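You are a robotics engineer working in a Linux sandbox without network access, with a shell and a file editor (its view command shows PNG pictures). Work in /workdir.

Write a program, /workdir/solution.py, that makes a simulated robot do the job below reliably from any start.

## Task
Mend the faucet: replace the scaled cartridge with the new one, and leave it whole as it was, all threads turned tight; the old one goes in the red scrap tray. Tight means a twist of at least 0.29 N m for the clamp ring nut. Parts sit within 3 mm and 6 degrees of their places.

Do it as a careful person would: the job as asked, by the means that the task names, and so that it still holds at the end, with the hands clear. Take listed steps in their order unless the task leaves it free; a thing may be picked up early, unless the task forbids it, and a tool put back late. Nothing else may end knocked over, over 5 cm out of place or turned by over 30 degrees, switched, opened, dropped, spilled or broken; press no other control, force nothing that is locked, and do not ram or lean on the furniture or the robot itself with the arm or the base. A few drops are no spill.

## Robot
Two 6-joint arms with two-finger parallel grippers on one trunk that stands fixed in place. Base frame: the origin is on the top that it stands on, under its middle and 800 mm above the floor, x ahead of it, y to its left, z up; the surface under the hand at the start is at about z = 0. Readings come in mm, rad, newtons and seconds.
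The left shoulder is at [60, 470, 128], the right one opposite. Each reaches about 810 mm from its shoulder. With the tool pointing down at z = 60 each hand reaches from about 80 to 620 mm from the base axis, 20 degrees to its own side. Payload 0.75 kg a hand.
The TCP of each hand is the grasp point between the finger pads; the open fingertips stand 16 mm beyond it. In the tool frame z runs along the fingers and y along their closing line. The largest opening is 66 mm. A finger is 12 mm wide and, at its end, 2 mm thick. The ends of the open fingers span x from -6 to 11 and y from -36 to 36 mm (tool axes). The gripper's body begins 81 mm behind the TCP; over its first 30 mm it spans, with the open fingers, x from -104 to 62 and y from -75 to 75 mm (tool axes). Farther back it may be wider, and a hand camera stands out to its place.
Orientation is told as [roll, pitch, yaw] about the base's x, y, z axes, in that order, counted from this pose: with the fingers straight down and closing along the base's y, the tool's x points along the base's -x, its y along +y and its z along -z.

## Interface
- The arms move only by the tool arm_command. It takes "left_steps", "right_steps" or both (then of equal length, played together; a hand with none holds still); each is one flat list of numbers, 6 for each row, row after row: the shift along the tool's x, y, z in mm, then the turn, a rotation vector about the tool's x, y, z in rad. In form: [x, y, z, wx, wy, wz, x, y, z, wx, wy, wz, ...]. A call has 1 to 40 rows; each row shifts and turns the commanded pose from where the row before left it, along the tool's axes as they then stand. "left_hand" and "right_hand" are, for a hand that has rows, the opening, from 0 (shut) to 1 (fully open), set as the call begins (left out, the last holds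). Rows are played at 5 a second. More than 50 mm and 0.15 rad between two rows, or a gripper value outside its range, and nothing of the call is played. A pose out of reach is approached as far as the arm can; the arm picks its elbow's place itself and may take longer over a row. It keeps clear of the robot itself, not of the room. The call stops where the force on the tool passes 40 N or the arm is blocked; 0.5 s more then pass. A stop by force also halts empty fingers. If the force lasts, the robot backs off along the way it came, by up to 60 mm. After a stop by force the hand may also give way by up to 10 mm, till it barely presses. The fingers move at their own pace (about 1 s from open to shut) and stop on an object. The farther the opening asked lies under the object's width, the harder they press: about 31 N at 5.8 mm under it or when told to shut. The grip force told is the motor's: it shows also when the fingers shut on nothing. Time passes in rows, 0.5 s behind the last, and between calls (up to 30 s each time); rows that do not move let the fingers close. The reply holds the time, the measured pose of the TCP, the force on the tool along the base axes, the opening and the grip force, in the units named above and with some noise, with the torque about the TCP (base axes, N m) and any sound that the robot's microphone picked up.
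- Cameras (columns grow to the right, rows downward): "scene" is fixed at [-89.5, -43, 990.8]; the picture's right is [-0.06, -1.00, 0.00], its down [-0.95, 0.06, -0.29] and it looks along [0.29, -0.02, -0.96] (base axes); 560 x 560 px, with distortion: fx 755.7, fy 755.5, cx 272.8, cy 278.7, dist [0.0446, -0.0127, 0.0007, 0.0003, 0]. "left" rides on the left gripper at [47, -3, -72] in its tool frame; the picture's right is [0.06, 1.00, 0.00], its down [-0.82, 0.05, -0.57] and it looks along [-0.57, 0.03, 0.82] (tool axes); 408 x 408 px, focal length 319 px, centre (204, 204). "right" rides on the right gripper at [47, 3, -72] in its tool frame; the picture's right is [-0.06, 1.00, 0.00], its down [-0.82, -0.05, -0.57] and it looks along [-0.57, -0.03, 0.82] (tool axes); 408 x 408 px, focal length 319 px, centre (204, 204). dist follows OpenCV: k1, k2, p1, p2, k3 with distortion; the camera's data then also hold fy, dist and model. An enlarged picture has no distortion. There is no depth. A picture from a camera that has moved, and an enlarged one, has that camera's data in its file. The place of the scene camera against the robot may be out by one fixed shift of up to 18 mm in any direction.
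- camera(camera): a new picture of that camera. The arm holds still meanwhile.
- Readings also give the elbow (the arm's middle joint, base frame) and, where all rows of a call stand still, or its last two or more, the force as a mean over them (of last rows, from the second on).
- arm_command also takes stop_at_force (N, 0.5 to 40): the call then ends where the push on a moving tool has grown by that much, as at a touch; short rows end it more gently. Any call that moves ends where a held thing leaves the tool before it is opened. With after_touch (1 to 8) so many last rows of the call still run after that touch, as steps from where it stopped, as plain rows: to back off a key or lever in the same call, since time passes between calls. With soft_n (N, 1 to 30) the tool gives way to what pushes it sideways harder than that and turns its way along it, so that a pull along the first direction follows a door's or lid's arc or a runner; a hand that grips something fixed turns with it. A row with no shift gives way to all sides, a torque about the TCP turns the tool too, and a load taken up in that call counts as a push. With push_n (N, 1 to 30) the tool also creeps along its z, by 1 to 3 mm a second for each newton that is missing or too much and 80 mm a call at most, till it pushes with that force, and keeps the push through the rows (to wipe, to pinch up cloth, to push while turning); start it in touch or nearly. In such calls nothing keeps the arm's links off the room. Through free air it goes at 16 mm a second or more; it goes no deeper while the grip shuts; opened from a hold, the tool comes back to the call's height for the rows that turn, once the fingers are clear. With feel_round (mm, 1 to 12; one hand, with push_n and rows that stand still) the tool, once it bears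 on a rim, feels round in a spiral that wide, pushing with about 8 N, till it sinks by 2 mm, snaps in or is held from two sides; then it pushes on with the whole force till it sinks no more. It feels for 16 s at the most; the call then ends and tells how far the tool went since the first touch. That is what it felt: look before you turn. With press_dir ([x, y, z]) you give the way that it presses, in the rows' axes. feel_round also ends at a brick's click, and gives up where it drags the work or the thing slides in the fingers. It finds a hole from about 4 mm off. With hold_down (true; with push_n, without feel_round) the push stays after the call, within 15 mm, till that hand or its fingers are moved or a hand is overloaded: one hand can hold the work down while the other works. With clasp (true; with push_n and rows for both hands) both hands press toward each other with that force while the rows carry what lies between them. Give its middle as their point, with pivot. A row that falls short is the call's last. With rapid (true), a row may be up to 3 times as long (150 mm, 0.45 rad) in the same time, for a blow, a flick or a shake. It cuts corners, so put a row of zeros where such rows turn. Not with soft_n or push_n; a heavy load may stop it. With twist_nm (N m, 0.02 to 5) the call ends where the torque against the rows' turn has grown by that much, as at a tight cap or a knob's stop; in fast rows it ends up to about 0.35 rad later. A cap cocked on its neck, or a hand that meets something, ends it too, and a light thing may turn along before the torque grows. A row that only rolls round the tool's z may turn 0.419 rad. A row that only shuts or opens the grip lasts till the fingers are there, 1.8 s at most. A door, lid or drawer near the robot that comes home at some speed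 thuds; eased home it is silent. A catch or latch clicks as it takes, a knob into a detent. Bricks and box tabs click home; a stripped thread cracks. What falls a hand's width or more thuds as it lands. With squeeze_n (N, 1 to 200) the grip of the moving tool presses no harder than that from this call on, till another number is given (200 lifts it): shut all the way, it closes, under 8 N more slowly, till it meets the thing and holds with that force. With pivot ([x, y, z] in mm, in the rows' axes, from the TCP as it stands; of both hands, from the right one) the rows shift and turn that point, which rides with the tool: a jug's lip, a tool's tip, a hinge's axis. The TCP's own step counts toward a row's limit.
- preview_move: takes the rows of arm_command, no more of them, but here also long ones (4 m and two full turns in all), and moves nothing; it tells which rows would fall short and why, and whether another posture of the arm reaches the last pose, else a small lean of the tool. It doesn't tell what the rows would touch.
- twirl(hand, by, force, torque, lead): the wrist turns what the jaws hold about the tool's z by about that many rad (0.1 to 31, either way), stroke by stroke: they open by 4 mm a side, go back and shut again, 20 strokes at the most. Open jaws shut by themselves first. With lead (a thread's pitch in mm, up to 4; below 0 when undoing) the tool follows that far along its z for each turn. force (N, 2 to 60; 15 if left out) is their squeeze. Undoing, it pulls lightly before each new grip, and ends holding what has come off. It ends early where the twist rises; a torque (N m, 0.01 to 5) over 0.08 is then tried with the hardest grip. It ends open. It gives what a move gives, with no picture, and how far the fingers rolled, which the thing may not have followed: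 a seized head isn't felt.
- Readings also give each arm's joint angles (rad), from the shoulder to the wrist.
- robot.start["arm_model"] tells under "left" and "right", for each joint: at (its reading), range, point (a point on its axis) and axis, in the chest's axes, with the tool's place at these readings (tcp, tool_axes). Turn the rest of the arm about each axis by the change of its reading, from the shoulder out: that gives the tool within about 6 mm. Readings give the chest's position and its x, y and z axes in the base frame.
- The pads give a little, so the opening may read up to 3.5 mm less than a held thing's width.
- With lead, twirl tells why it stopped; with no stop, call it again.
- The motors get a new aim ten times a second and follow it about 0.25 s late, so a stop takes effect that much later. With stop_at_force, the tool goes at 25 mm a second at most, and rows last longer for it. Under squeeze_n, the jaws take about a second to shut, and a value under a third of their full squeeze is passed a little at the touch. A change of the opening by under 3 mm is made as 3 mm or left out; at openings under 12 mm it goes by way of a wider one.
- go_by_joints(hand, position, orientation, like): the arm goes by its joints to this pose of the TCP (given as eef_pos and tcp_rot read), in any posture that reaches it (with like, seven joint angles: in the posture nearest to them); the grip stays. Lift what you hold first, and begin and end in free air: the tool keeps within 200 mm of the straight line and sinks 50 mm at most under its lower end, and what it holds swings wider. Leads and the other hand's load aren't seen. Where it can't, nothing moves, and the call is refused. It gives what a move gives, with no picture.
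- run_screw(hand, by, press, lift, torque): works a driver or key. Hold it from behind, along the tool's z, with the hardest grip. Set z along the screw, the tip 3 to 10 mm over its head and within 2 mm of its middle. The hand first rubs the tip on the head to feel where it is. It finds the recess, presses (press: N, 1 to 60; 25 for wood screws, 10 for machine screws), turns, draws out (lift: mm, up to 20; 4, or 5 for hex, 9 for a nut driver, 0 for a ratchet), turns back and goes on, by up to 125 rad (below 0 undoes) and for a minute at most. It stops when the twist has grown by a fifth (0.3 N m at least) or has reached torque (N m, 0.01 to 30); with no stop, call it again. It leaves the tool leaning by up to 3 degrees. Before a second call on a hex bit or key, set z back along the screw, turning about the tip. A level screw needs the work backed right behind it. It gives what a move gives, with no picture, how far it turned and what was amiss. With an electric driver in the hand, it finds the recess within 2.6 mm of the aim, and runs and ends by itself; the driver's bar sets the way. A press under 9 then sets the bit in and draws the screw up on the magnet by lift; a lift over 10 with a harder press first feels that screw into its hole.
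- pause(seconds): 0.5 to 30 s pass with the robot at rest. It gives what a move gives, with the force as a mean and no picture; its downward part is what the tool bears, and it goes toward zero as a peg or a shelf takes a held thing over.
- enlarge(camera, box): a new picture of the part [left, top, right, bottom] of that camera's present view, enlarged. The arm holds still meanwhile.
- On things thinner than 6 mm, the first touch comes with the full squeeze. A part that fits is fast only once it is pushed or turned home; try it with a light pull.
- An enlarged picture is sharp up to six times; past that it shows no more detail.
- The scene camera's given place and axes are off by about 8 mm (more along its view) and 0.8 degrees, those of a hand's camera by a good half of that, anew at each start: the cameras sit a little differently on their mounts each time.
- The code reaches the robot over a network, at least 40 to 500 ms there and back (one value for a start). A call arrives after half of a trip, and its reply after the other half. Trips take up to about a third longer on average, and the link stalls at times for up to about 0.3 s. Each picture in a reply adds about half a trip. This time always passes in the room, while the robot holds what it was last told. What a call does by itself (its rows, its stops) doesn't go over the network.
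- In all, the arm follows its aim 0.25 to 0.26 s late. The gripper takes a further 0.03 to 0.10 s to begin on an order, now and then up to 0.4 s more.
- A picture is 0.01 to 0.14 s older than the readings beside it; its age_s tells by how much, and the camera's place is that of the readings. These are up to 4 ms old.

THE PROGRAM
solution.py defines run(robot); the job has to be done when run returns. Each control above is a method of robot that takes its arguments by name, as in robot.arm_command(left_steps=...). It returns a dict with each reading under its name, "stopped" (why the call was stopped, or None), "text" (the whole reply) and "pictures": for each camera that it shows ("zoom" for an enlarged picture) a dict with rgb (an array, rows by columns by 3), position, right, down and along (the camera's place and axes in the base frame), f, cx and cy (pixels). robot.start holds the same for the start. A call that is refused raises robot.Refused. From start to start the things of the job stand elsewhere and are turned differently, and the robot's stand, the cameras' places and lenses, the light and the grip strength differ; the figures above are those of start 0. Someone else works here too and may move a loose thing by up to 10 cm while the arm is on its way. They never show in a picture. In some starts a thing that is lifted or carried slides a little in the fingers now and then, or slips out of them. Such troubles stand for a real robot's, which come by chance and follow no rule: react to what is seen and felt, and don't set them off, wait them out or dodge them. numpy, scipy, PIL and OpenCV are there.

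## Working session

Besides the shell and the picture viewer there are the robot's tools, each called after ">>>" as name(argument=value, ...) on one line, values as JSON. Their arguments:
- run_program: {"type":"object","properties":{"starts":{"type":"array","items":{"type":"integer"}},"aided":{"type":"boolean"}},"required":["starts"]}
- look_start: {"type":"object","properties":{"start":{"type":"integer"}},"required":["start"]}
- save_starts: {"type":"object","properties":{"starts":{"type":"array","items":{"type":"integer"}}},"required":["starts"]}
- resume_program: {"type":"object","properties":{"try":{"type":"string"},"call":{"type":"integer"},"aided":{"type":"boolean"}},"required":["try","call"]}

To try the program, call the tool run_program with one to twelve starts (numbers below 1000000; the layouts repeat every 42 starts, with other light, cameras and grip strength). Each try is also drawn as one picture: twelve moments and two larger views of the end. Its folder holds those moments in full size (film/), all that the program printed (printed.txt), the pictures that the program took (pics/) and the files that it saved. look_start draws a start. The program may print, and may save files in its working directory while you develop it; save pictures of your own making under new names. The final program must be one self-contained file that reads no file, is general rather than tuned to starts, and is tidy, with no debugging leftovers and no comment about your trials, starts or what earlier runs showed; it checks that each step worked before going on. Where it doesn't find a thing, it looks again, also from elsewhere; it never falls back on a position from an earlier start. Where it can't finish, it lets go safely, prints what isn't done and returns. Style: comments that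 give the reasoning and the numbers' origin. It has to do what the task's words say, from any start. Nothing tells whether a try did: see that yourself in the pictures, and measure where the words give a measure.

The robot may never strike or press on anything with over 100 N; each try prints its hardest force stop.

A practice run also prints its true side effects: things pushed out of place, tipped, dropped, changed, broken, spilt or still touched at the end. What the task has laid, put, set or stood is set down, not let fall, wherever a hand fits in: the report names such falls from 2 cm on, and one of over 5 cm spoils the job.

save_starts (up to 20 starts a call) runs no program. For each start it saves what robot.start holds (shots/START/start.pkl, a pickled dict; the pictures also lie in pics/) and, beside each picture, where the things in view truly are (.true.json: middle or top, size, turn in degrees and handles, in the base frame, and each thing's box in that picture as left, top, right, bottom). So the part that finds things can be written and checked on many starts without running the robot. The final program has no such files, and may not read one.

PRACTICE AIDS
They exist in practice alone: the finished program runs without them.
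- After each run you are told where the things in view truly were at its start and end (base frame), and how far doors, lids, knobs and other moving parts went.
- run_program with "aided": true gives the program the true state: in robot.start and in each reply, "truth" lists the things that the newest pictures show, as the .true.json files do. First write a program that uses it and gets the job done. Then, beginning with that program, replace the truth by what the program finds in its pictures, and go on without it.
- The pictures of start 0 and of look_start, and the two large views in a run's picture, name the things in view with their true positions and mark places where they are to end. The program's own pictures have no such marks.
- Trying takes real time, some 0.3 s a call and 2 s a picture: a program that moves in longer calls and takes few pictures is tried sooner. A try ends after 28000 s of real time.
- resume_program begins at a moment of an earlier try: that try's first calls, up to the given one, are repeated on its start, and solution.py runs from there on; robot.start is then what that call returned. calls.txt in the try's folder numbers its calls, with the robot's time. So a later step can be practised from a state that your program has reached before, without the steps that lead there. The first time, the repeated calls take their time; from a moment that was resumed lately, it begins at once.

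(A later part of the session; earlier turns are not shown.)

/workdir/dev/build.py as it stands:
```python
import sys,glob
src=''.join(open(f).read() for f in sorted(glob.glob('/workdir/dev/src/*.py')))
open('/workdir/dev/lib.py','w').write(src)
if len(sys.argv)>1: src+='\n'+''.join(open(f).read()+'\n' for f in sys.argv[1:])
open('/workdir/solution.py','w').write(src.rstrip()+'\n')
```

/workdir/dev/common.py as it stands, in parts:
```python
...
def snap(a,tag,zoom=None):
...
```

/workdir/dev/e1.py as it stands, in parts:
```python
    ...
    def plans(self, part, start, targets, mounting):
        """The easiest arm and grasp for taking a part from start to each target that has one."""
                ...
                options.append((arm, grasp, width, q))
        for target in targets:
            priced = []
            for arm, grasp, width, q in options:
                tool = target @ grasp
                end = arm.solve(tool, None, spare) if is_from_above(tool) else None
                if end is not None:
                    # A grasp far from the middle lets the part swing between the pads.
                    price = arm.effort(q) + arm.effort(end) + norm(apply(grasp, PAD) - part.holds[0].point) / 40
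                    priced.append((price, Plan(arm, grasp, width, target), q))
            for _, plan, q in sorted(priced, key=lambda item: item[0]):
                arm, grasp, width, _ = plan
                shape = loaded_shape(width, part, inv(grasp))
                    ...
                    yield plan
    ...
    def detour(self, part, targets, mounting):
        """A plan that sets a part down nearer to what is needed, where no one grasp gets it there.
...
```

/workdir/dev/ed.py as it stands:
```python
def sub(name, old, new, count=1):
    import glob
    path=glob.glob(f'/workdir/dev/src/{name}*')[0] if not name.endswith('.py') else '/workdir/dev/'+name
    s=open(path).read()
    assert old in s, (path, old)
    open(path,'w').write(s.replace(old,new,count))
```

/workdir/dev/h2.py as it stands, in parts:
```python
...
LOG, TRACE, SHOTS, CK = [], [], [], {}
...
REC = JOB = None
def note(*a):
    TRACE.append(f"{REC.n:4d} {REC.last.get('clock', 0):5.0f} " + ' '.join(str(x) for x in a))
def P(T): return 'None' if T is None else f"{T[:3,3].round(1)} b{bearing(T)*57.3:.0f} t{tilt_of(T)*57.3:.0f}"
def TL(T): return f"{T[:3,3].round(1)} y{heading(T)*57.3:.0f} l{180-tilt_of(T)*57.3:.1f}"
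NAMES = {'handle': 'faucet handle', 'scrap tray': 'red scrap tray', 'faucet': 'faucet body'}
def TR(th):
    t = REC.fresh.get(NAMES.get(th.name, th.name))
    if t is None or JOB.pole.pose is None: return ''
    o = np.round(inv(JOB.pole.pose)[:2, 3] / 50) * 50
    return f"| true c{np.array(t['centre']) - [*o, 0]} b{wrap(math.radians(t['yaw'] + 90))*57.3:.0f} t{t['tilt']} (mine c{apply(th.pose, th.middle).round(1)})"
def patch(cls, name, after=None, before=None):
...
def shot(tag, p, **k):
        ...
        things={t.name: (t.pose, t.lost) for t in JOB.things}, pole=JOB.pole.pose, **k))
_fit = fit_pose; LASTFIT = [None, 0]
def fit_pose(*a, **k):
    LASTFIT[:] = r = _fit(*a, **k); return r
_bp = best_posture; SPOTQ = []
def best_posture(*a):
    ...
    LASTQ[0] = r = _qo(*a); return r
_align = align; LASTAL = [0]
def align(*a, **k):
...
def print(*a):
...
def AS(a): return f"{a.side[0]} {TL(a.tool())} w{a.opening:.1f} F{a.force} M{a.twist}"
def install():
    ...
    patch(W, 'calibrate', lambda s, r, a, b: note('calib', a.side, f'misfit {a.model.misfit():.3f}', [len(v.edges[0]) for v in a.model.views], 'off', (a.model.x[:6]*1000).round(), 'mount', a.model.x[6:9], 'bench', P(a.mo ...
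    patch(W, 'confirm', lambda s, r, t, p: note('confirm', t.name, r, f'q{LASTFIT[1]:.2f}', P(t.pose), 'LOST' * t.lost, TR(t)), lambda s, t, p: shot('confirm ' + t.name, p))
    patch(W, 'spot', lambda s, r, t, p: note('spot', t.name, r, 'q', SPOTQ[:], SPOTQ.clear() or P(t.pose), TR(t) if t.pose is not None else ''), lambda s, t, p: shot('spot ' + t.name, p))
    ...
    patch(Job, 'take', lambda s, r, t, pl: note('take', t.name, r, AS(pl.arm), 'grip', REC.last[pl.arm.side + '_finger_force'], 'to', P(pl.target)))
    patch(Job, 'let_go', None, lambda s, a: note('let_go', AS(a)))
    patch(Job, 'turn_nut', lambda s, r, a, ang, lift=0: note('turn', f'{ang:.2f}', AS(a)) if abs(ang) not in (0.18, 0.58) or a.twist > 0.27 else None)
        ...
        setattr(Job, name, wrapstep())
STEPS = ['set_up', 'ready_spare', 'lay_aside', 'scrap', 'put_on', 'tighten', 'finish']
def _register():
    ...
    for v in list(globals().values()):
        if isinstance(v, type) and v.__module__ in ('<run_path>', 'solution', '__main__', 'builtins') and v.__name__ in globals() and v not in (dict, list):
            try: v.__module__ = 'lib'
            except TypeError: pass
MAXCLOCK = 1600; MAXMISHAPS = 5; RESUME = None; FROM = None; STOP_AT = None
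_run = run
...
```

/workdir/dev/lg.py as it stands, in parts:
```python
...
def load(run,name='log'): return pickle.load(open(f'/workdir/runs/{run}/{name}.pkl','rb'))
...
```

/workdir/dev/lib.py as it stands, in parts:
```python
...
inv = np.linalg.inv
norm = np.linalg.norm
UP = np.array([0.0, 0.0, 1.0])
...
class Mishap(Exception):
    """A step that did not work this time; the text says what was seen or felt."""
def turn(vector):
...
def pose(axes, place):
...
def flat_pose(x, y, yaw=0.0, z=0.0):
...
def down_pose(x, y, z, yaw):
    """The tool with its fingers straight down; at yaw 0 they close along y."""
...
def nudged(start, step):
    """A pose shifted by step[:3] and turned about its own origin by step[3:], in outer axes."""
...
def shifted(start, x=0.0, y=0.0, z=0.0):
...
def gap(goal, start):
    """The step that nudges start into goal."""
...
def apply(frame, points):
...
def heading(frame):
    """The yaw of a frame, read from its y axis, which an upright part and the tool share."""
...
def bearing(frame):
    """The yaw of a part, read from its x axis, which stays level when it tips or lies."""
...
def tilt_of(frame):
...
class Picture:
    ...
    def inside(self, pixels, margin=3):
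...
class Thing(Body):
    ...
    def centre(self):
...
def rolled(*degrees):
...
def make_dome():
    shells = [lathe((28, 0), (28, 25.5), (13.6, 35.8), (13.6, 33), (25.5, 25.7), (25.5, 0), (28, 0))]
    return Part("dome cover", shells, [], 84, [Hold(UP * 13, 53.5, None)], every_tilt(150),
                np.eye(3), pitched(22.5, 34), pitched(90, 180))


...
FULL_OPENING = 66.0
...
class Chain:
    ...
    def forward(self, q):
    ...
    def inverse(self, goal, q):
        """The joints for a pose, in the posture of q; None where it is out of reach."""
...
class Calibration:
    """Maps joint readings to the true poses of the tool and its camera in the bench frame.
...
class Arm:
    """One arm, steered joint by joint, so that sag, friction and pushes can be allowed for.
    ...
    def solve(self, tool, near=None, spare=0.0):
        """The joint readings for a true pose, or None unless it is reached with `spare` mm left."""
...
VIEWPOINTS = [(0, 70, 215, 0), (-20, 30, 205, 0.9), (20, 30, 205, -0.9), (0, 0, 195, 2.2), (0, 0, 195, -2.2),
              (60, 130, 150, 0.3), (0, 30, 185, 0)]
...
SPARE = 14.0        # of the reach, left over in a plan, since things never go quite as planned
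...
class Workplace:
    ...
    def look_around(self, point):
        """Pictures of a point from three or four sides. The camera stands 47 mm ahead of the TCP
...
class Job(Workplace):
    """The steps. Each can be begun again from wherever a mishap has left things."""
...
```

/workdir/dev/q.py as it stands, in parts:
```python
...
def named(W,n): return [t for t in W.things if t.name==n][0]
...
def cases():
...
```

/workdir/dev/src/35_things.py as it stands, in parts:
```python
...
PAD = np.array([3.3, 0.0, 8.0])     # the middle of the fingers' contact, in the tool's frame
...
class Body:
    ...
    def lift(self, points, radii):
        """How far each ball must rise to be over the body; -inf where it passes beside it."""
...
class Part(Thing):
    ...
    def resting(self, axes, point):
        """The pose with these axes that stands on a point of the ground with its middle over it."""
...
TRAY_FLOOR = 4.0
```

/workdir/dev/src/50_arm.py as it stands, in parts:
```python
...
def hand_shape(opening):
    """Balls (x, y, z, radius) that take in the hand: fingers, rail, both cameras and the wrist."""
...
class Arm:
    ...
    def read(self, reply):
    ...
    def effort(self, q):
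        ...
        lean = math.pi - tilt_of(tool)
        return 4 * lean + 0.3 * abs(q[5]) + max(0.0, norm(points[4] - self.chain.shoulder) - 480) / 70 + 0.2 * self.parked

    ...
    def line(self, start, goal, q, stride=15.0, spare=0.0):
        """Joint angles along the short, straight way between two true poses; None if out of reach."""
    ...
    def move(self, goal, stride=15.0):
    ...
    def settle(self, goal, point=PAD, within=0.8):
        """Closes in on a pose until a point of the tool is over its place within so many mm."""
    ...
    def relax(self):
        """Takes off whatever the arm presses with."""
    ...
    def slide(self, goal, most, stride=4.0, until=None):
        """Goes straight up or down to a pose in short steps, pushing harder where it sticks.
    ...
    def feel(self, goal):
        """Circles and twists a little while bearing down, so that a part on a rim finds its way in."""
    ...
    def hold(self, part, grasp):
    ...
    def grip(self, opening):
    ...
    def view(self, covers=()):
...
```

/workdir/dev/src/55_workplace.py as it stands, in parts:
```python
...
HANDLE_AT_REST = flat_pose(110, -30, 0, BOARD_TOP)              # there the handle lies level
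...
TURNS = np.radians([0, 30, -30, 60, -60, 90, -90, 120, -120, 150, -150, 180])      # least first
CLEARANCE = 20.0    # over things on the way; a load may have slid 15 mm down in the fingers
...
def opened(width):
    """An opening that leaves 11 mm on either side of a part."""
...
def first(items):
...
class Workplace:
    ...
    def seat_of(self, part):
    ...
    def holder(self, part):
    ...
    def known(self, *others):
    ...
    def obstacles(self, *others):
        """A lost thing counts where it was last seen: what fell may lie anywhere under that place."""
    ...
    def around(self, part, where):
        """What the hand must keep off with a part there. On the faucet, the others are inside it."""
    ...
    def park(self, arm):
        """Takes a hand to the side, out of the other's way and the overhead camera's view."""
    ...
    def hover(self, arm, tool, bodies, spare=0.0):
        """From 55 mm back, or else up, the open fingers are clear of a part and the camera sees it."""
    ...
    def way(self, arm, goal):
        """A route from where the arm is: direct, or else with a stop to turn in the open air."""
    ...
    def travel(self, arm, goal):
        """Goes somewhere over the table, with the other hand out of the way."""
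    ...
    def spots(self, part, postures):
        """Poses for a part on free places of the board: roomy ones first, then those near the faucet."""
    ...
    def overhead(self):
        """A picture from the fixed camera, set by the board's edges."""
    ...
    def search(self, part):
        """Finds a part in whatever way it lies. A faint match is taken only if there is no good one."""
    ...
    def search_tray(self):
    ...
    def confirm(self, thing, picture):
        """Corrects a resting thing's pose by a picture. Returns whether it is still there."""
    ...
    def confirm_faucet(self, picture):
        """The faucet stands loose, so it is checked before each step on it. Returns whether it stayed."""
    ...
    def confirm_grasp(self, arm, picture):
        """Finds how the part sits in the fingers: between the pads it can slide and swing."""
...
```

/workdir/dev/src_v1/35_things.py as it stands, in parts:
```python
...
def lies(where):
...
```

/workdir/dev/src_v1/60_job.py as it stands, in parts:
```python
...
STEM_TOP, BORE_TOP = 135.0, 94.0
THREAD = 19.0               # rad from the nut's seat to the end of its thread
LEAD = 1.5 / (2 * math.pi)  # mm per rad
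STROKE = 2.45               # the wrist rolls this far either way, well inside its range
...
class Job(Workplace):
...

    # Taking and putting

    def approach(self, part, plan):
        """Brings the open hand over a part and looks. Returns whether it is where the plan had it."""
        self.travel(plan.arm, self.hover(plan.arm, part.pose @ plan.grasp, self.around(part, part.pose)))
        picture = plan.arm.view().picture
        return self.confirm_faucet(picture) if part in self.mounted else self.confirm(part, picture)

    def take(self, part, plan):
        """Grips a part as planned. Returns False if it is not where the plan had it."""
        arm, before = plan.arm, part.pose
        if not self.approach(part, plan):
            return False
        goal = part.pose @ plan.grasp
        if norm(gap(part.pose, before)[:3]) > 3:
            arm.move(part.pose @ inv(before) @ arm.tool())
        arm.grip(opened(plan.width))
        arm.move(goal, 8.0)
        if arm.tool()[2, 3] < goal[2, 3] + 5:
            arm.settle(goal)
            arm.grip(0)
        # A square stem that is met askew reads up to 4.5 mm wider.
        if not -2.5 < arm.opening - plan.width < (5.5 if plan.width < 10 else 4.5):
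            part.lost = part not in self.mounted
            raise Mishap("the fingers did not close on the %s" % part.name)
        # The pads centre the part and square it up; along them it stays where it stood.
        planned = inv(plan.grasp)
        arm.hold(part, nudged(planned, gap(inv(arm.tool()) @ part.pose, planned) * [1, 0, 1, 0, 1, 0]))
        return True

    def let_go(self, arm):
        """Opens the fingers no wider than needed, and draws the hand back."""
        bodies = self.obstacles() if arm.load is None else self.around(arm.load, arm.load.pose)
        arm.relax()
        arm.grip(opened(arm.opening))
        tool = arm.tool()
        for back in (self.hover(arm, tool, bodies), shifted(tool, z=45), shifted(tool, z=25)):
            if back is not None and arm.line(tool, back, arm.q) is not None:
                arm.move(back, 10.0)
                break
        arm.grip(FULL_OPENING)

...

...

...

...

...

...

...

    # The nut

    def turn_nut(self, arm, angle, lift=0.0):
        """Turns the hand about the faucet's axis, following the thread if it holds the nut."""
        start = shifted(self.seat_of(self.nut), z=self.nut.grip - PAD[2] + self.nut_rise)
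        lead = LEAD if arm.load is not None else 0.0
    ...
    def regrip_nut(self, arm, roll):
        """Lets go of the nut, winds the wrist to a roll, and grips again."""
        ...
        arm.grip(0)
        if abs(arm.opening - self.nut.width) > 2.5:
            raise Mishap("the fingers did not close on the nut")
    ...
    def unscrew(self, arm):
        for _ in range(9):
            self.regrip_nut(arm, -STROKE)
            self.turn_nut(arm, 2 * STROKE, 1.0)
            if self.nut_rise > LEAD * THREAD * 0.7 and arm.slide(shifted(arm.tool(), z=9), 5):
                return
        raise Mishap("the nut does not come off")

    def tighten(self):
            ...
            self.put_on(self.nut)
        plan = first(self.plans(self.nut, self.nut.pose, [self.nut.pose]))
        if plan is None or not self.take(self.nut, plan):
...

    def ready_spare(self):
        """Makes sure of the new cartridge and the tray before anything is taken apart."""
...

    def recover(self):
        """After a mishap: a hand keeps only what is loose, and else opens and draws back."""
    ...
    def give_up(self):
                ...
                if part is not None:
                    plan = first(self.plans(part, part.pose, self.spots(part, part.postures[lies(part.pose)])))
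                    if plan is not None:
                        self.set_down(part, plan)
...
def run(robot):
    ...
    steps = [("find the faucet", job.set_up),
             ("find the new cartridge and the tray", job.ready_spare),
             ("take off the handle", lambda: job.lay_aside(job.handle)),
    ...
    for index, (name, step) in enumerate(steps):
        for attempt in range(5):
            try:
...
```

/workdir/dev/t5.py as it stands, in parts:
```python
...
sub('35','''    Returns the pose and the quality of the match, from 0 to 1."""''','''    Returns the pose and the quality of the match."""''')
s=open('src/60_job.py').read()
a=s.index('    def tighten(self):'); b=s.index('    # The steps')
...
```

```bash
cd /workdir/dev; cat > e2.py <<'EOF'
from ed import sub
s=open('src/60_job.py').read()
a=s.index('    # Taking and putting'); b=s.index('    # The nut')
s=s[:a]+'''    # Taking and putting

    def take(self, part, plan, sure=False):
        """Grips a part as planned. Returns False if a last look does not show it there."""
        arm, before = plan.arm, part.pose
        self.travel(arm, self.hover(arm, part.pose @ plan.grasp, self.around(part, part.pose)))
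        if part in self.mounted:
            if not self.confirm_faucet(arm.view().picture):
                return False
        elif not sure and not self.confirm(part, arm.view().picture):
            return False
        goal = part.pose @ plan.grasp
        if norm(gap(part.pose, before)[:3]) > 3:
            arm.move(part.pose @ inv(before) @ arm.tool())
        arm.grip(opened(plan.width))
        arm.move(goal, 8.0)
        if abs(gap(goal, arm.tool())[2]) > 2.5:
            arm.slide(goal, 2)
        if arm.tool()[2, 3] < goal[2, 3] + 5:
            arm.settle(goal)
            arm.grip(0)
        # A square stem that is met askew reads up to 4.5 mm wider.
        if not -2.5 < arm.opening - plan.width < (5.5 if plan.width < 10 else 4.5):
            part.lost = part not in self.mounted
            raise Mishap("the fingers did not close on the %s" % part.name)
        # The pads centre the part and square it up; along them it stays where it stood.
        planned = inv(plan.grasp)
        arm.hold(part, nudged(planned, gap(inv(arm.tool()) @ part.pose, planned) * [1, 0, 1, 0, 1, 0]))
        return True

    def let_go(self, arm):
        """Opens the fingers no wider than needed, and draws the hand back."""
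        bodies = self.obstacles() if arm.load is None else self.around(arm.load, arm.load.pose)
        arm.relax()
        arm.grip(opened(arm.opening))
        tool = arm.tool()
        for back in (self.hover(arm, tool, bodies), shifted(tool, z=45), shifted(tool, z=25)):
            if back is not None and arm.line(tool, back, arm.q) is not None:
                arm.move(back, 10.0)
                break
        arm.grip(FULL_OPENING)

    def set_down(self, part, plan):
        """Lowers a part till it bears, lets go, and looks how it has come to rest."""
        arm = plan.arm
        self.travel(arm, shifted(plan.target, z=CLEARANCE) @ inv(arm.grasp))
        self.confirm_grasp(arm, arm.view().picture)
        goal = shifted(plan.target @ inv(arm.grasp), z=-7)
        if arm.slide(goal, 1.5):        # it may have slid up in the fingers, or the arm's model is out
            arm.slide(shifted(goal, z=-10), 1.5)
        if arm.tool()[2, 3] > goal[2, 3] + 24:
            raise Mishap("something is in the way under the %s" % part.name)
        touched = part.pose
        self.let_go(arm)
        part.pose = shifted(plan.target, *(touched - plan.target)[:2, 3])
        stands = plan.target is HANDLE_AT_REST or norm(plan.target[2, :3] - part.upright[2]) < 0.01
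        if not (stands and self.confirm(part, arm.view().picture)):
            self.search(part)

    def fetch(self, part, targets, mounting=False):
        """Gets a part in hand so that it can reach one of the poses that targets() lists."""
        for _ in range(12):
            sure = False
            if part.lost:
                before = part.pose
                self.search(part)
                sure = norm(gap(part.pose, before)[:3]) < 2     # one view doubted what several confirm
            direct = first(self.plans(part, part.pose, targets(), mounting or part in self.mounted))
            plan = direct or self.detour(part, targets, mounting)
            if plan.arm.load is not part and not self.take(part, plan, sure):
                continue
            if part in self.mounted:
                self.pull_off(plan.arm, part)
            elif direct:
                return plan
            else:
                self.set_down(part, plan)
        raise Mishap("the %s could not be got hold of" % part.name)

    def pull_off(self, arm, part):
        """Handle and dome pop off with 2 to 6 N. The nut is unscrewed, and then lifts freely."""
        if part is self.nut:
            self.unscrew(arm)
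        elif not arm.slide(shifted(arm.tool(), z=10), 14):
            raise Mishap("the %s does not come off" % part.name)
        self.mounted.remove(part)
        arm.move(flat_pose(*self.faucet.pose[:2, 3], heading(part.pose), self.clear_height(part)) @ inv(arm.grasp), 8.0)

    def clear_height(self, part):
        """The height of a part's foot at which it has just left the faucet."""
        return (BORE_TOP if part in (self.old, self.new) else STEM_TOP) + 7

'''+s[b:]
a=s.index('    def ready_spare'); b=s.index('    def recover')
s=s[:a]+'''    def find_spare(self):
        """Makes sure of the tray and the new cartridge before anything is taken apart."""
        self.search_tray()
        self.search(self.new)

    def lay_aside(self, part):
        def places():
            if part is self.handle and self.is_free(part, HANDLE_AT_REST):
                yield HANDLE_AT_REST
            yield from self.spots(part, [part.upright])

        self.set_down(part, self.fetch(part, places))

    def is_free(self, part, where):
        return all(np.isinf(thing.lift(apply(where, part.bulk), 15.0)).all() for thing in self.known(part))

    def scrap(self):
        """Sets the scaled cartridge down in the middle of the tray, standing or else lying."""
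        def places():
            floor = self.tray.pose[:3, 3] + UP * TRAY_FLOOR
            postures = [self.old.upright] if tilt_of(self.old.pose) < 0.9 else self.old.reposes
            for axes, yaw in itertools.product(postures, TURNS):
                yield self.old.resting(turn([0, 0, bearing(self.old.pose) + yaw]) @ axes, floor)

        for _ in range(6):
            if self.tray.lost:
                self.search_tray()
            if self.old.lost:
                self.search(self.old)
            if self.is_scrapped():
                return
            plan = self.fetch(self.old, places)
            self.travel(plan.arm, shifted(plan.target, z=40) @ inv(plan.arm.grasp))
            if self.confirm(self.tray, plan.arm.view().picture):
                self.set_down(self.old, plan)
        raise Mishap("the scaled cartridge is not in the tray")

    def is_scrapped(self):
        """Whether the scaled cartridge is down on the tray's floor, with its middle well inside."""
        in_tray = inv(self.tray.pose) @ self.old.pose
        return (not self.holder(self.old) and apply(in_tray, self.old.corners)[:, 2].min() < TRAY_FLOOR + 4
                and np.abs(apply(in_tray, UP * 25)[:2]).max() < 42)

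    def put_on(self, part):
        """Brings a part over the faucet and sets it home. A round one may be turned any way."""
        yaws = TURNS if part in (self.nut, self.dome) else [0.0]
        plan = self.fetch(part, lambda: [self.seat_of(part) @ flat_pose(0, 0, yaw) for yaw in yaws], True)
        arm, yaw = plan.arm, inv(self.seat_of(part)) @ plan.target
        over = shifted(yaw, z=self.clear_height(part) - part.seat)
        self.travel(arm, shifted(self.seat_of(part) @ over, z=CLEARANCE - 7) @ inv(arm.grasp))
        picture = arm.view().picture
        if not self.confirm_faucet(picture):
            raise Mishap("the faucet is no longer where it stood")
        self.confirm_grasp(arm, picture)
        arm.move(self.seat_of(part) @ over @ inv(arm.grasp))
        arm.settle(self.seat_of(part) @ over @ inv(arm.grasp), arm.grasp[:3, 3])
        rise = LEAD * THREAD if part is self.nut else 0.0       # the nut comes to rest on its thread
        home = shifted(self.seat_of(part) @ yaw, z=rise)
        if not self.press_home(arm, home):
            self.lay_aside(part)        # there it is measured and taken anew
            part.lost = True
            raise Mishap("the %s does not go home" % part.name)
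        self.let_go(arm)
        self.mounted.append(part)
        part.pose = home
        if part is self.nut:
            self.nut_rise, self.nut_turned, self.nut_astray = rise, 0.0, False

    def press_home(self, arm, home):
        """Lowers the load to a pose. Dome and handle are pushed on till they are heard to snap."""
        part = arm.load
        for _ in range(4):
            arm.slide(shifted(home, z=-7) @ inv(arm.grasp), 3, 5.0, "snap")
            if "snap" not in arm.sounds and part.pose[2, 3] > home[2, 3] + 4:
                self.confirm_grasp(arm, arm.view().picture)     # it may merely have slid in the fingers
            if "snap" in arm.sounds or part.pose[2, 3] < home[2, 3] + 4:
                break
            arm.feel(home @ inv(arm.grasp))
        else:
            return False
        if part not in (self.dome, self.handle):
            return True
        if "snap" not in arm.sounds:
            arm.slide(shifted(home, z=-12) @ inv(arm.grasp), 16, 5.0, "snap")
        return "snap" in arm.sounds

    def finish(self):
        """Takes the hands away, and looks once more that the scaled cartridge is in the tray."""
        picture = self.overhead()
        for thing in (self.tray, self.old):
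            self.confirm(thing, picture)
        self.scrap()
        for arm in self.arms:
            self.park(arm)

'''+s[b:]
open('src/60_job.py','w').write(s)
sub('60','z=self.nut.grip - PAD[2] + self.nut_rise)','z=self.nut.holds[0].point[2] - PAD[2] + self.nut_rise)')
sub('60','''        arm.relax()
        arm.grip(self.nut.width + 12)''','''        width = self.nut.holds[0].width
        arm.relax()
        arm.grip(width + 12)''')
sub('60','abs(arm.opening - self.nut.width)','abs(arm.opening - width)')
sub('60','''        for _ in range(9):
            self.regrip_nut(arm, -STROKE)
            self.turn_nut(arm, 2 * STROKE, 1.0)
            if self.nut_rise > LEAD * THREAD * 0.7 and arm.slide(shifted(arm.tool(), z=9), 5):
                return
''','''        """The faucet is light enough to be lifted by its nut, so the pull waits for a spare stroke."""
        needed = math.ceil((THREAD - self.nut_rise / LEAD) / (2 * STROKE) - 0.01) + 1
        for stroke in range(1, needed + 5):
            self.regrip_nut(arm, -STROKE)
            self.turn_nut(arm, 2 * STROKE, 1.0)
            if stroke >= needed and arm.slide(shifted(arm.tool(), z=9), 5):
                return
''')
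sub('60','first(self.plans(self.nut, self.nut.pose, [self.nut.pose]))','first(self.plans(self.nut, self.nut.pose, [self.nut.pose], True))')
sub('60','''                    plan = first(self.plans(part, part.pose, self.spots(part, part.postures[lies(part.pose)])))
''','''                    spots = self.spots(part, [part.upright] + part.reposes)
                    plan = first(self.plans(part, part.pose, spots, False))
''')
sub('60','("find the new cartridge and the tray", job.ready_spare)','("find the tray and the new cartridge", job.find_spare)')
sub('60','for attempt in range(5):','for attempt in range(6):')
EOF
python3 e2.py; cd ..; python3 dev/build.py; python3 -c "import solution"; python3 - <<'EOF'
import pickle,sys
sys.path.insert(0,'dev')
g=pickle.load(open('dev/good.pkl','rb')); print(len(g)); print(list(g.items())[0])
EOF
```

```text
67
(('104', 'stand new cartridge'), array([[-5.57064820e-01, -8.30467608e-01,  1.52924962e-03,
        -7.21587137e+01],
       [ 8.30445527e-01, -5.57061969e-01, -6.49532714e-03,
         2.31556883e+02],
       [ 6.24604560e-03, -2.34835973e-03,  9.99977736e-01,
         1.05322212e+01],
       [ 0.00000000e+00,  0.00000000e+00,  0.00000000e+00,
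         1.00000000e+00]]))
```

```bash
cd /workdir/dev; cat > e3.py <<'EOF'
from ed import sub
sub('60','''        if not (stands and self.confirm(part, arm.view().picture)):
            self.search(part)
''','''        if part is self.new or not (stands and self.confirm(part, arm.view().picture)):
            self.search(part)       # it takes views from all round to find the lug, or a part that tipped
''')
s=open('h2.py').read()
a=s.index('_bp = best_posture'); b=s.index('_align = align')
s=s[:a]+s[b:]
s=s.replace('''_fit = fit_pose; LASTFIT = [None, 0]
def fit_pose(*a, **k):
    LASTFIT[:] = r = _fit(*a, **k); return r
''','''_best = best; _fit = fit_pose; LAST = {}
def fit_pose(*a, **k):
    LAST['fit'] = r = _fit(*a, **k); return r
def best(*a, **k):
    LAST['best'] = r = _best(*a, **k); return r
''')
a=s.index("    patch(W, 'confirm', "); b=s.index("    patch(Job, 'let_go'")
s=s[:a]+'''    patch(W, 'confirm', lambda s, r, t, p: note('confirm', t.name, r, f"q{LAST['fit'].quality:.2f}", P(t.pose), TR(t)), lambda s, t, p: shot('confirm ' + t.name, p))
    patch(W, 'spot', lambda s, r, p: note('spot', r[:, :2].round().tolist()), lambda s, p: shot('spot', p))
    def id0(s, t, sights, near, reach):
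        LAST['t'] = time.process_time()
        for g in sights: shot('look ' + t.name, g.picture, near=near, reach=reach)
    patch(W, 'identify', lambda s, r, t, sights, near, reach: note('identify', t.name, len(sights), 'near', near, f"q{r.quality:.2f} w{r.weight:.0f} {time.process_time() - LAST['t']:.0f}s", P(r.pose), TR(t, r.pose)), id0)
    patch(W, 'confirm_faucet', lambda s, r, p: note('faucet', r, LASTAL[0], P(s.faucet.pose), TR(s.faucet)), lambda s, p: shot('faucet', p))
    def cg0(s, a, p): CK['g'] = a.load.pose; shot('grasp ' + a.load.name, p, tool=a.tool())
    patch(W, 'confirm_grasp', lambda s, r, a, p: note('grasp', a.load.name, f"q{LAST['best'].quality:.2f}", 'step', gap(a.load.pose, CK['g']) * [1, 1, 1, 57.3, 57.3, 57.3], TR(a.load)), cg0)
    patch(W, 'detour', lambda s, r, t, *a: note('detour', t.name, 'to', P(r.target), 'leans', TL(t.pose @ r.grasp), TL(r.target @ r.grasp)))
    patch(Job, 'take', lambda s, r, t, pl, sure=False: note('take', t.name, r, 'SURE' * bool(sure), AS(pl.arm), 'grip', REC.last[pl.arm.side + '_finger_force'], 'to', P(pl.target)))
'''+s[b:]
s=s.replace("def TR(th):","def TR(th, T=None):\n    T = th.pose if T is None else T").replace("if t is None or JOB.pole.pose is None","if t is None or T is None or JOB.pole.pose is None").replace("apply(th.pose, th.middle)","apply(T, th.middle)").replace("'ready_spare'","'find_spare'")
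s=s.replace("MAXCLOCK = 1600","MAXCLOCK = 2600")
open('h2.py','w').write(s)
EOF
python3 e3.py
cat > dry.py <<'EOF'
"""Kinematic dry run of the whole job: perfect arms and perception."""
import sys,pickle,json,time; sys.path.insert(0,'/workdir/dev')
import lib
from lib import *
np.set_printoptions(precision=0,suppress=True,linewidth=200)
class Refused(Exception): pass
class R:
    Refused=Refused
def layout(s):
    d={}
    for cam in ('scene','left','right'):
        for t in json.load(open(f'/workdir/shots/{s}/pics/000_{cam}.true.json'))['things']: d.setdefault(t['name'],t)
    f=np.array(d['dome cover']['centre'][:2]); n=d['new cartridge']
    c=np.array(n['centre'])-[*f,0]; yaw=math.radians(n['yaw']+90)
    return f,c,yaw,n['tilt']
out=[]; rows=[0]
def play(a,aims,**k):
    for aim in aims:
        rows[0]+=int(max(norm(gap(a.chain.forward(aim),a.chain.forward(a.aim))[:3])/42,abs(aim-a.aim).max()/.135))+1; a.aim=aim
    rows[0]+=3
    a.q=a.aim.copy(); a.parked=False; a.twist=0.15
    h=k.get(a.side+'_hand')
    if h is not None: a.opening=h*66 if h else a.expect
    if a.load is not None: a.load.pose=a.tool()@a.grasp
def jump(a,T): a.q=a.aim=a.chain.inverse(T,a.q)
def slide(a,goal,most,stride=4,until=None):
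    down=goal[2,3]<a.tool()[2,3]; a.sounds=''
    if down: goal=shifted(goal,z=7); a.sounds='snap'
    a.move(goal); return not down
class V: picture=None
Arm.play,Arm.jump,Arm.slide,Arm.lag,Arm.view,Arm.wait=play,jump,slide,(lambda a,q,w:0*q),(lambda a,c=():V),(lambda a:a)
Arm.give=lambda a,f:0.0
lib.print=lambda *a:None
def make(s,calibrate=False):
    f,c,yaw,tilt=layout(s%42); r=R(); r.start=pickle.load(open(f'/workdir/shots/{s%42}/start.pkl','rb'))
    J=Job(r); out.clear(); rows[0]=0
    for a in J.arms: J.park(a); a.model=Calibration(a.chain,a.mount,flat_pose(*f))
    J.pole.pose=inv(flat_pose(*f)); J.f=f
    for a in J.arms if calibrate else ():
        for x,y,z,yw in VIEWPOINTS:
            J.travel(a,first(g for g in (down_pose(x,a.sign*(y+d),z,a.sign*(yw-math.pi/2)) for d in range(0,400,20)) if a.solve(g,None,SPARE) is not None))
    J.tray.pose,J.tray.lost=flat_pose(100,-230,0,9),False
    if tilt>45: T=J.new.resting(turn([0,0,yaw+math.pi])@rolled(90)[0],c*[1,1,0])
    else: T=flat_pose(*c[:2],yaw,9)
    J.new.pose,J.new.lost=T,False
    def search(p):
        n=len(J.look_around(np.minimum(p.centre(),[999,999,50]))); out.append(f'<{n}>'); p.lost=False
        if any(norm(p.pose[2,:3]-a[2])<.01 for a in p.rightings):
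            p.pose=p.resting(turn([0,0,bearing(p.pose)])@p.upright,p.centre()*[1,1,0]+UP*9)
    J.search=search
    J.overhead=lambda:[J.park(a) for a in J.arms]; J.confirm=lambda t,p:True; J.confirm_faucet=lambda p:True; J.confirm_grasp=lambda a,p:None
    take=J.take
    def take2(part,plan,sure=False):
        plan.arm.expect=plan.width; T=part.pose@plan.grasp; G=plan.target@plan.grasp
        out.append(f"{part.name.split()[0][:3]}:{plan.arm.side[0]}{180-tilt_of(T)*57.3:.0f}/{180-tilt_of(G)*57.3:.0f}w{plan.width:.0f}{plan.target[:2,3]}t{tilt_of(plan.target)*57.3:.0f}")
        return take(part,plan)
    J.take=take2
    tn=J.turn_nut
    def tn2(a,ang,lift=0):
        g=tn(a,ang,lift)
        if J.nut_turned>19: a.twist=0.7
        return g
    J.turn_nut=tn2
    return J
def dry(s,verbose=False):
    t=time.time(); J=make(s,True)
    steps=[lambda:J.search(J.new)]+[lambda p=p:J.lay_aside(p) for p in (J.handle,J.dome,J.nut)]+[J.scrap,lambda:J.put_on(J.new),lambda:J.put_on(J.nut),J.tighten,lambda:J.put_on(J.dome),lambda:J.put_on(J.handle),J.finish]
    try:
        for i,st in enumerate(steps): st()
        res='ok'
    except Mishap as e: res=f'FAIL {i} {e}'
    print(s,J.f,res,f'{time.time()-t:.0f}s sim {rows[0]/5:.0f}',' '.join(out) if verbose or res!='ok' else '',flush=True)
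    return J
if __name__=='__main__':
    for s in sys.argv[1:]: dry(int(s.rstrip('v')),s.endswith('v'))
EOF
cd ..; python3 dev/build.py; export OMP_NUM_THREADS=1; (python3 dev/dry.py 0v 1v 2v &  python3 dev/dry.py 28v 29v 33v; wait)
```

```text
0 [200.   0.] ok 18s sim 715 <0> han:r-0/-0w35[110. -30.]t0 dom:l-0/-0w54[  8. 143.]t0 cla:l-0/-0w48[125.  80.]t0 <0> cla:l-0/-0w48[125.  80.]t0 sca:r-0/-0w8[ 100. -228.]t0 new:l34/56w8[ 99. 176.]t0 <0> new:l-0/-0w8[0. 0.]t0 cla:l-0/-0w48[0. 0.]t0 cla:l-0/-0w48[0. 0.]t0 dom:l-0/-0w54[0. 0.]t0 han:r-0/-0w35[0. 0.]t0
28 [200.   0.] ok 23s sim 774 <0> han:r-0/-0w35[110. -30.]t0 dom:l-0/-0w54[  8. 143.]t0 cla:l-0/-0w48[125.  80.]t0 <0> cla:l-0/-0w48[125.  80.]t0 sca:r-0/-0w8[ 100. -228.]t0 new:l-0/30w8[115. 251.]t90 <0> new:r52/45w8[ 98. 174.]t0 <0> new:l-0/-0w8[0. 0.]t0 cla:l-0/-0w48[0. 0.]t0 cla:l-0/-0w48[0. 0.]t0 dom:l-0/-0w54[0. 0.]t0 han:r-0/-0w35[0. 0.]t0
1 [200.  50.] ok 16s sim 634 <0> han:l-0/-0w35[110. -30.]t0 dom:l-0/-0w54[128.  63.]t0 cla:l-0/-0w48[  5. 140.]t0 <0> cla:l-0/-0w48[  5. 140.]t0 sca:r11/11w8[ 100. -228.]t0 new:l-0/-0w8[0. 0.]t0 cla:l-0/-0w48[0. 0.]t0 cla:l-0/-0w48[0. 0.]t0 dom:l-0/-0w54[0. 0.]t0 han:l-0/-0w35[0. 0.]t0
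29 [250.  50.] ok 19s sim 707 <0> han:l-0/-0w35[110. -30.]t0 dom:l-0/-0w54[  8. 143.]t0 cla:l-0/-0w48[125.  60.]t0 <0> cla:l-0/-0w48[125.  60.]t0 sca:r11/11w8[ 100. -228.]t0 new:l22/67w34[-61. 216.]t0 <0> new:l-0/-0w8[0. 0.]t0 cla:l-0/-0w48[0. 0.]t0 cla:l-0/-0w48[0. 0.]t0 dom:l-0/-0w54[0. 0.]t0 han:l-0/-0w35[0. 0.]t0
2 [200.  50.] ok 15s sim 638 <0> han:l-0/-0w35[110. -30.]t0 dom:l-0/-0w54[128.  63.]t0 cla:l-0/-0w48[  5. 140.]t0 <0> cla:l-0/-0w48[  5. 140.]t0 sca:r11/11w8[ 100. -228.]t0 new:l-0/-0w8[0. 0.]t0 cla:l-0/-0w48[0. 0.]t0 cla:l-0/-0w48[0. 0.]t0 dom:l-0/-0w54[0. 0.]t0 han:l-0/-0w35[0. 0.]t0
33 [200. -50.] ok 19s sim 709 <0> han:r-0/-0w35[110. -30.]t0 dom:r-0/-0w54[ -32. -197.]t0 cla:r-0/-0w48[125.  60.]t0 <0> cla:l-0/-0w48[125.  60.]t0 sca:r-0/-0w8[ 100. -228.]t0 new:r34/56w8[  -1. -144.]t0 <0> new:r-0/-0w8[0. 0.]t0 cla:r-0/-0w48[0. 0.]t0 cla:r-0/-0w48[0. 0.]t0 dom:r-0/-0w54[0. 0.]t0 han:r-0/-0w35[0. 0.]t0
```

```bash
cd /workdir/dev; cat > e4.py <<'EOF'
from ed import sub
sub('55','norm(apply(grasp, PAD) - part.holds[0].point) / 40','norm(apply(grasp, PAD) - part.bulk.mean(0)) / 15')
sub('50','''        return 4 * lean + 0.3 * abs(q[5]) + max(0.0, norm(points[4] - self.chain.shoulder) - 480) / 70 + 0.2 * self.parked''',
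'''        stretch = max(0.0, norm(points[4] - self.chain.shoulder) - 480)
        return (4 + lean) * lean + 0.3 * abs(q[5]) + stretch / 70 + 0.2 * self.parked''')
sub('dry.py','class V: picture=None','class V: picture=1')
EOF
python3 e4.py; cd ..; python3 dev/build.py; python3 - <<'EOF'
import sys; sys.path.insert(0,'dev')
from dry import *
J=make(1); print(J.new.bulk.mean(0),J.handle.bulk.mean(0))
J.lay_aside(J.handle); J.lay_aside(J.dome)
s=J.search
def ss(p):
    import traceback; traceback.print_stack(limit=4); s(p)
J.search=ss
d=J.detour
def dd(*a):
    r=d(*a); print('detour',r.target,J.nut.pose,[x.q for x in J.arms]); return r
J.detour=dd
np.set_printoptions(precision=2)
J.lay_aside(J.nut); print(out)
EOF
```

```text
[ 0. -1. 37.] [-0. -5. 14.]
detour [[  0.69  -0.62  -0.38  11.27]
 [  0.64   0.76  -0.07 142.95]
 [  0.33  -0.19   0.92  18.45]
 [  0.     0.     0.     1.  ]] [[  0.19   0.98  -0.    -0.  ]
 [ -0.98   0.19   0.     0.  ]
 [ -0.    -0.     1.   142.  ]
 [  0.     0.     0.     1.  ]] [array([1.24, 0.29, 1.43, 0.  , 1.42, 2.45]), array([ 0.2 , -0.49,  1.83, -0.  ,  1.8 , -1.37])]
['han:l-0/-0w35[110. -30.]t0', 'dom:l-0/-0w54[128.  63.]t0', 'cla:l-0/-0w48[  4.9 139.9]t0', '<4>', 'cla:l-0/-0w48[  4.9 139.9]t0']  File "/workdir/dev/lib.py", line 1919, in lay_aside
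    self.set_down(part, self.fetch(part, places))
  File "/workdir/dev/lib.py", line 1819, in fetch
    self.set_down(part, plan)
  File "/workdir/dev/lib.py", line 1800, in set_down
    self.search(part)       # it takes views from all round to find the lug, or a part that tipped
  File "<stdin>", line 7, in ss
```

```bash
cd /workdir; python3 - <<'EOF'
import sys; sys.path.insert(0,'dev')
from dry import *
np.set_printoptions(precision=2)
J=make(1)
J.lay_aside(J.handle); J.lay_aside(J.dome)
part=J.nut
pl=first(J.plans(part,part.pose,J.spots(part,[part.upright]),True)); J.take(part,pl); J.pull_off(pl.arm,part); arm=pl.arm
print(arm.grasp, arm.tool(), arm.width)
for T in itertools.islice(J.spots(part,[part.upright]),3):
    g=inv(arm.grasp); tool=T@g; print(T[:3,3],tool[:3,3], arm.solve(tool) is not None, [b.lift(apply(tool,hand_shape(66)[:,:3]),hand_shape(66)[:,3]+4).max() for b in J.around(part,T)])
EOF
```

```text
[[ 0.85 -0.52 -0.    3.3 ]
 [-0.52 -0.85  0.   -0.  ]
 [-0.   -0.   -1.   12.  ]
 [ 0.    0.    0.    1.  ]] [[ -0.36  -0.93  -0.     1.17]
 [ -0.93   0.36   0.     3.08]
 [ -0.     0.    -1.   154.  ]
 [  0.     0.     0.     1.  ]] 48.2
[  4.9 139.9   9. ] [  6.07 142.98  21.  ] True [np.float64(4.000000000300835), np.float64(-inf), np.float64(-inf), np.float64(-inf), np.float64(-inf), np.float64(-inf), np.float64(-inf), np.float64(-inf), np.float64(-inf), np.float64(-inf)]
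[  4.9 139.9   9. ] [  4.37 143.16  21.  ] True [np.float64(4.000000000300835), np.float64(-inf), np.float64(-inf), np.float64(-inf), np.float64(-inf), np.float64(-inf), np.float64(-inf), np.float64(-inf), np.float64(-inf), np.float64(-30.500000001194962)]
[  4.9 139.9   9. ] [  7.46 141.98  21.  ] True [np.float64(4.000000000300835), np.float64(-inf), np.float64(-inf), np.float64(-inf), np.float64(-inf), np.float64(-inf), np.float64(-inf), np.float64(-inf), np.float64(-inf), np.float64(-inf)]
```

```bash
cd /workdir/dev; python3 - <<'EOF'
from ed import sub
sub('60','z=self.nut.holds[0].point[2] - PAD[2] + self.nut_rise)','z=self.nut.holds[0].point[2] + self.nut_rise)')
EOF
grep -n "grip\b" src_v1/35_things.py | head; grep -n "Part(" src_v1/35_things.py; cd ..; python3 dev/build.py; export OMP_NUM_THREADS=1; (python3 dev/dry.py 0v 28v $(seq 1 20) &  python3 dev/dry.py 29v 33v $(seq 21 41); wait) | cut -c1-400 | awk '{ if ($0 ~ /ok/ && $0 !~ /han:/) printf "%s:%s ", $1, $(NF); else print }'
```

```text
69:    seat is the height of its foot when it is home. It is gripped with the TCP `grip` over its
73:    def __init__(self, *look, seat, grip, width, yaws, leans=(0,)):
75:        self.seat, self.grip, self.width, self.yaws, self.leans = seat, grip, width, yaws, leans
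85:            base, width, heights, yaws, leans = np.eye(3), self.width, [self.grip - PAD[2]], self.yaws, self.leans
111:                seat=61, grip=73, width=8, yaws=[90, 0, 180, -90], leans=(0, 12, -12, 24, -24))
117:    return Part("clamp ring nut", [wall], skin, BRASS, 1, seat=87, grip=20, width=48.2, yaws=range(0, 360, 30))
124:                seat=84, grip=21, width=53.5, yaws=range(0, 360, 30))
134:                seat=122, grip=20, width=35, yaws=[-90, 90])
66:class Part(Thing):
110:    return Part(name, [body, collar, stem], skin, colour, 24, (np.eye(4), tipped(math.pi / 2, 17.4)),
117:    return Part("clamp ring nut", [wall], skin, BRASS, 1, seat=87, grip=20, width=48.2, yaws=range(0, 360, 30))
123:    return Part("dome cover", [np.vstack([wall, cap])], skin, PLAIN, 1,
133:    return Part("handle", [np.vstack([hub, crown]), lever], skin, PLAIN, 24, (np.eye(4), tipped(0.29, 5.1)),
0 [200.   0.] ok 10s sim 655 <3> han:r-0/-0w35[110. -30.]t0 dom:l-0/-0w54[  8. 143.]t0 cla:l-0/-0w48[125.  80.]t0 sca:r-0/-0w8[ 100. -228.]t0 new:l34/56w8[ 99. 176.]t0 <4> new:l-0/-0w8[0. 0.]t0 cla:l-0/-0w48[0. 0.]t0 cla:l-0/-0w48[0. 0.]t0 dom:l-0/-0w54[0. 0.]t0 han:r-0/-0w35[0. 0.]t0
29 [250.  50.] ok 11s sim 635 <4> han:l-0/-0w35[110. -30.]t0 dom:l-0/-0w54[  8. 143.]t0 cla:l-0/-0w48[125.  60.]t0 sca:r11/11w8[ 100. -228.]t0 new:l22/67w34[-61. 216.]t0 <4> new:l-0/-0w8[0. 0.]t0 cla:l-0/-0w48[0. 0.]t0 cla:l-0/-0w48[0. 0.]t0 dom:l-0/-0w54[0. 0.]t0 han:l-0/-0w35[0. 0.]t0
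33 [200. -50.] ok 9s sim 620 <3> han:r-0/-0w35[110. -30.]t0 dom:r-0/-0w54[ -32. -197.]t0 cla:r-0/-0w48[125.  60.]t0 sca:r-0/-0w8[ 100. -228.]t0 new:r34/56w8[  -1. -144.]t0 <4> new:r-0/-0w8[0. 0.]t0 cla:r-0/-0w48[0. 0.]t0 cla:r-0/-0w48[0. 0.]t0 dom:r-0/-0w54[0. 0.]t0 han:r-0/-0w35[0. 0.]t0
21:582 28 [200.   0.] ok 21s sim 715 <3> han:r-0/-0w35[110. -30.]t0 dom:l-0/-0w54[  8. 143.]t0 cla:l-0/-0w48[125.  80.]t0 sca:r-0/-0w8[ 100. -228.]t0 new:l-0/30w8[115. 251.]t90 <3> new:r52/45w8[ 98. 174.]t0 <4> new:l-0/-0w8[0. 0.]t0 cla:l-0/-0w48[0. 0.]t0 cla:l-0/-0w48[0. 0.]t0 dom:l-0/-0w54[0. 0.]t0 han:r-0/-0w35[0. 0.]t0
22:579 1:579 23:615 2:580 24:577 3:578 25:612 4:621 26:578 5:604 27:578 6:612 7:611 28:715 8:583 29:635 9:578 30:577 10:584 31:584 11:569 32:578 12:584 13:576 33:620 14:584 34:586 15:572 35:622 16:611 36:570 17:573 37:578 18:581 38:571 19:577 39:577 20:584 40:578 41:603 
```

```bash
cd /workdir/dev; python3 - <<'EOF'
from ed import sub
sub('35','''            hand = hand_shape(width + 18)       # the balls stand 7 mm proud of the fingers' inner faces
''','''            hand = hand_shape(width + 23)       # its balls stand 7 mm proud of the pads, and a lug 4 mm
''')
EOF
cat > pl.py <<'EOF'
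"""planner on the true poses of dropped parts"""
from dry import *
import q
G=pickle.load(open('/workdir/dev/good.pkl','rb'))
k=int(sys.argv[1])
for i,(run,tag,nm,g,t,S) in enumerate(q.cases()):
    if i%2!=k or (run,tag) not in G or tag.startswith('stand'): continue
    if len(sys.argv)>2 and run+tag.split()[1] not in sys.argv[2:]: continue
    J=make(int(run)); part=q.named(J,nm); T=G[run,tag]
    order=[J.handle,J.dome,J.nut,J.old,J.new]
    for p in order[:order.index(part)]:
        J.scrap() if p is J.old else J.lay_aside(p)
    if part in J.mounted: J.mounted.remove(part)
    part.pose=T; out.clear(); t0=time.time(); part.lost=True
    try:
        J.scrap() if part is J.old else J.put_on(part) if part is J.new else J.lay_aside(part); res='ok'
    except Mishap as e: res=f'FAIL {e}'
    print(run,nm[:4],part.middle@T[:3,:3].T+T[:3,3],f't{tilt_of(T)*57.3:.0f}',res,f'{time.time()-t0:.0f}s',' '.join(o.split(':')[-1] for o in out),flush=True)
EOF
cd ..; python3 dev/build.py; export OMP_NUM_THREADS=1; cd dev; (python3 dry.py 0v 28v; timeout 550 python3 pl.py 0 > pl0.txt 2>&1 &  python3 dry.py 29v 33v; timeout 550 python3 pl.py 1 > pl1.txt 2>&1; wait) | cut -c100-330; cat pl0.txt pl1.txt | cut -c1-230
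```

```text
[125.  80.]t0 sca:r-0/-0w8[ 100. -228.]t0 new:l45/45w34[ 99. 176.]t0 <4> new:l-0/-0w8[0. 0.]t0 cla:l-0/-0w48[0. 0.]t0 cla:l-0/-0w48[0. 0.]t0 dom:l-0/-0w54[0. 0.]t0 han:r-0/-0w35[0. 0.]t0
48[125.  80.]t0 sca:r-0/-0w8[ 100. -228.]t0 new:l-0/30w8[115. 251.]t90 <3> new:l56/34w34[101. 173.]t0 <4> new:l-0/-0w8[0. 0.]t0 cla:l-0/-0w48[0. 0.]t0 cla:l-0/-0w48[0. 0.]t0 dom:l-0/-0w54[0. 0.]t0 han:r-0/-0w35[0. 0.]t0
8[125.  60.]t0 sca:r11/11w8[ 100. -228.]t0 new:l22/67w34[-61. 216.]t0 <4> new:l-0/-0w8[0. 0.]t0 cla:l-0/-0w48[0. 0.]t0 cla:l-0/-0w48[0. 0.]t0 dom:l-0/-0w54[0. 0.]t0 han:l-0/-0w35[0. 0.]t0
w48[125.  60.]t0 sca:r-0/-0w8[ 100. -228.]t0 new:r34/56w8[  -1. -144.]t0 <4> new:r-0/-0w8[0. 0.]t0 cla:r-0/-0w48[0. 0.]t0 cla:r-0/-0w48[0. 0.]t0 dom:r-0/-0w54[0. 0.]t0 han:r-0/-0w35[0. 0.]t0
Traceback (most recent call last):
  File "/workdir/dev/pl.py", line 9, in <module>
    J=make(int(run)); part=q.named(J,nm); T=G[run,tag]
                           ~~~~~~~^^^^^^
  File "/workdir/dev/q.py", line 21, in named
    def named(W,n): return [t for t in W.things if t.name==n][0]
                                                   ^^^^^^
AttributeError: 'Body' object has no attribute 'name'
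Traceback (most recent call last):
  File "/workdir/dev/pl.py", line 9, in <module>
    J=make(int(run)); part=q.named(J,nm); T=G[run,tag]
                           ~~~~~~~^^^^^^
  File "/workdir/dev/q.py", line 21, in named
    def named(W,n): return [t for t in W.things if t.name==n][0]
                                                   ^^^^^^
AttributeError: 'Body' object has no attribute 'name'
```

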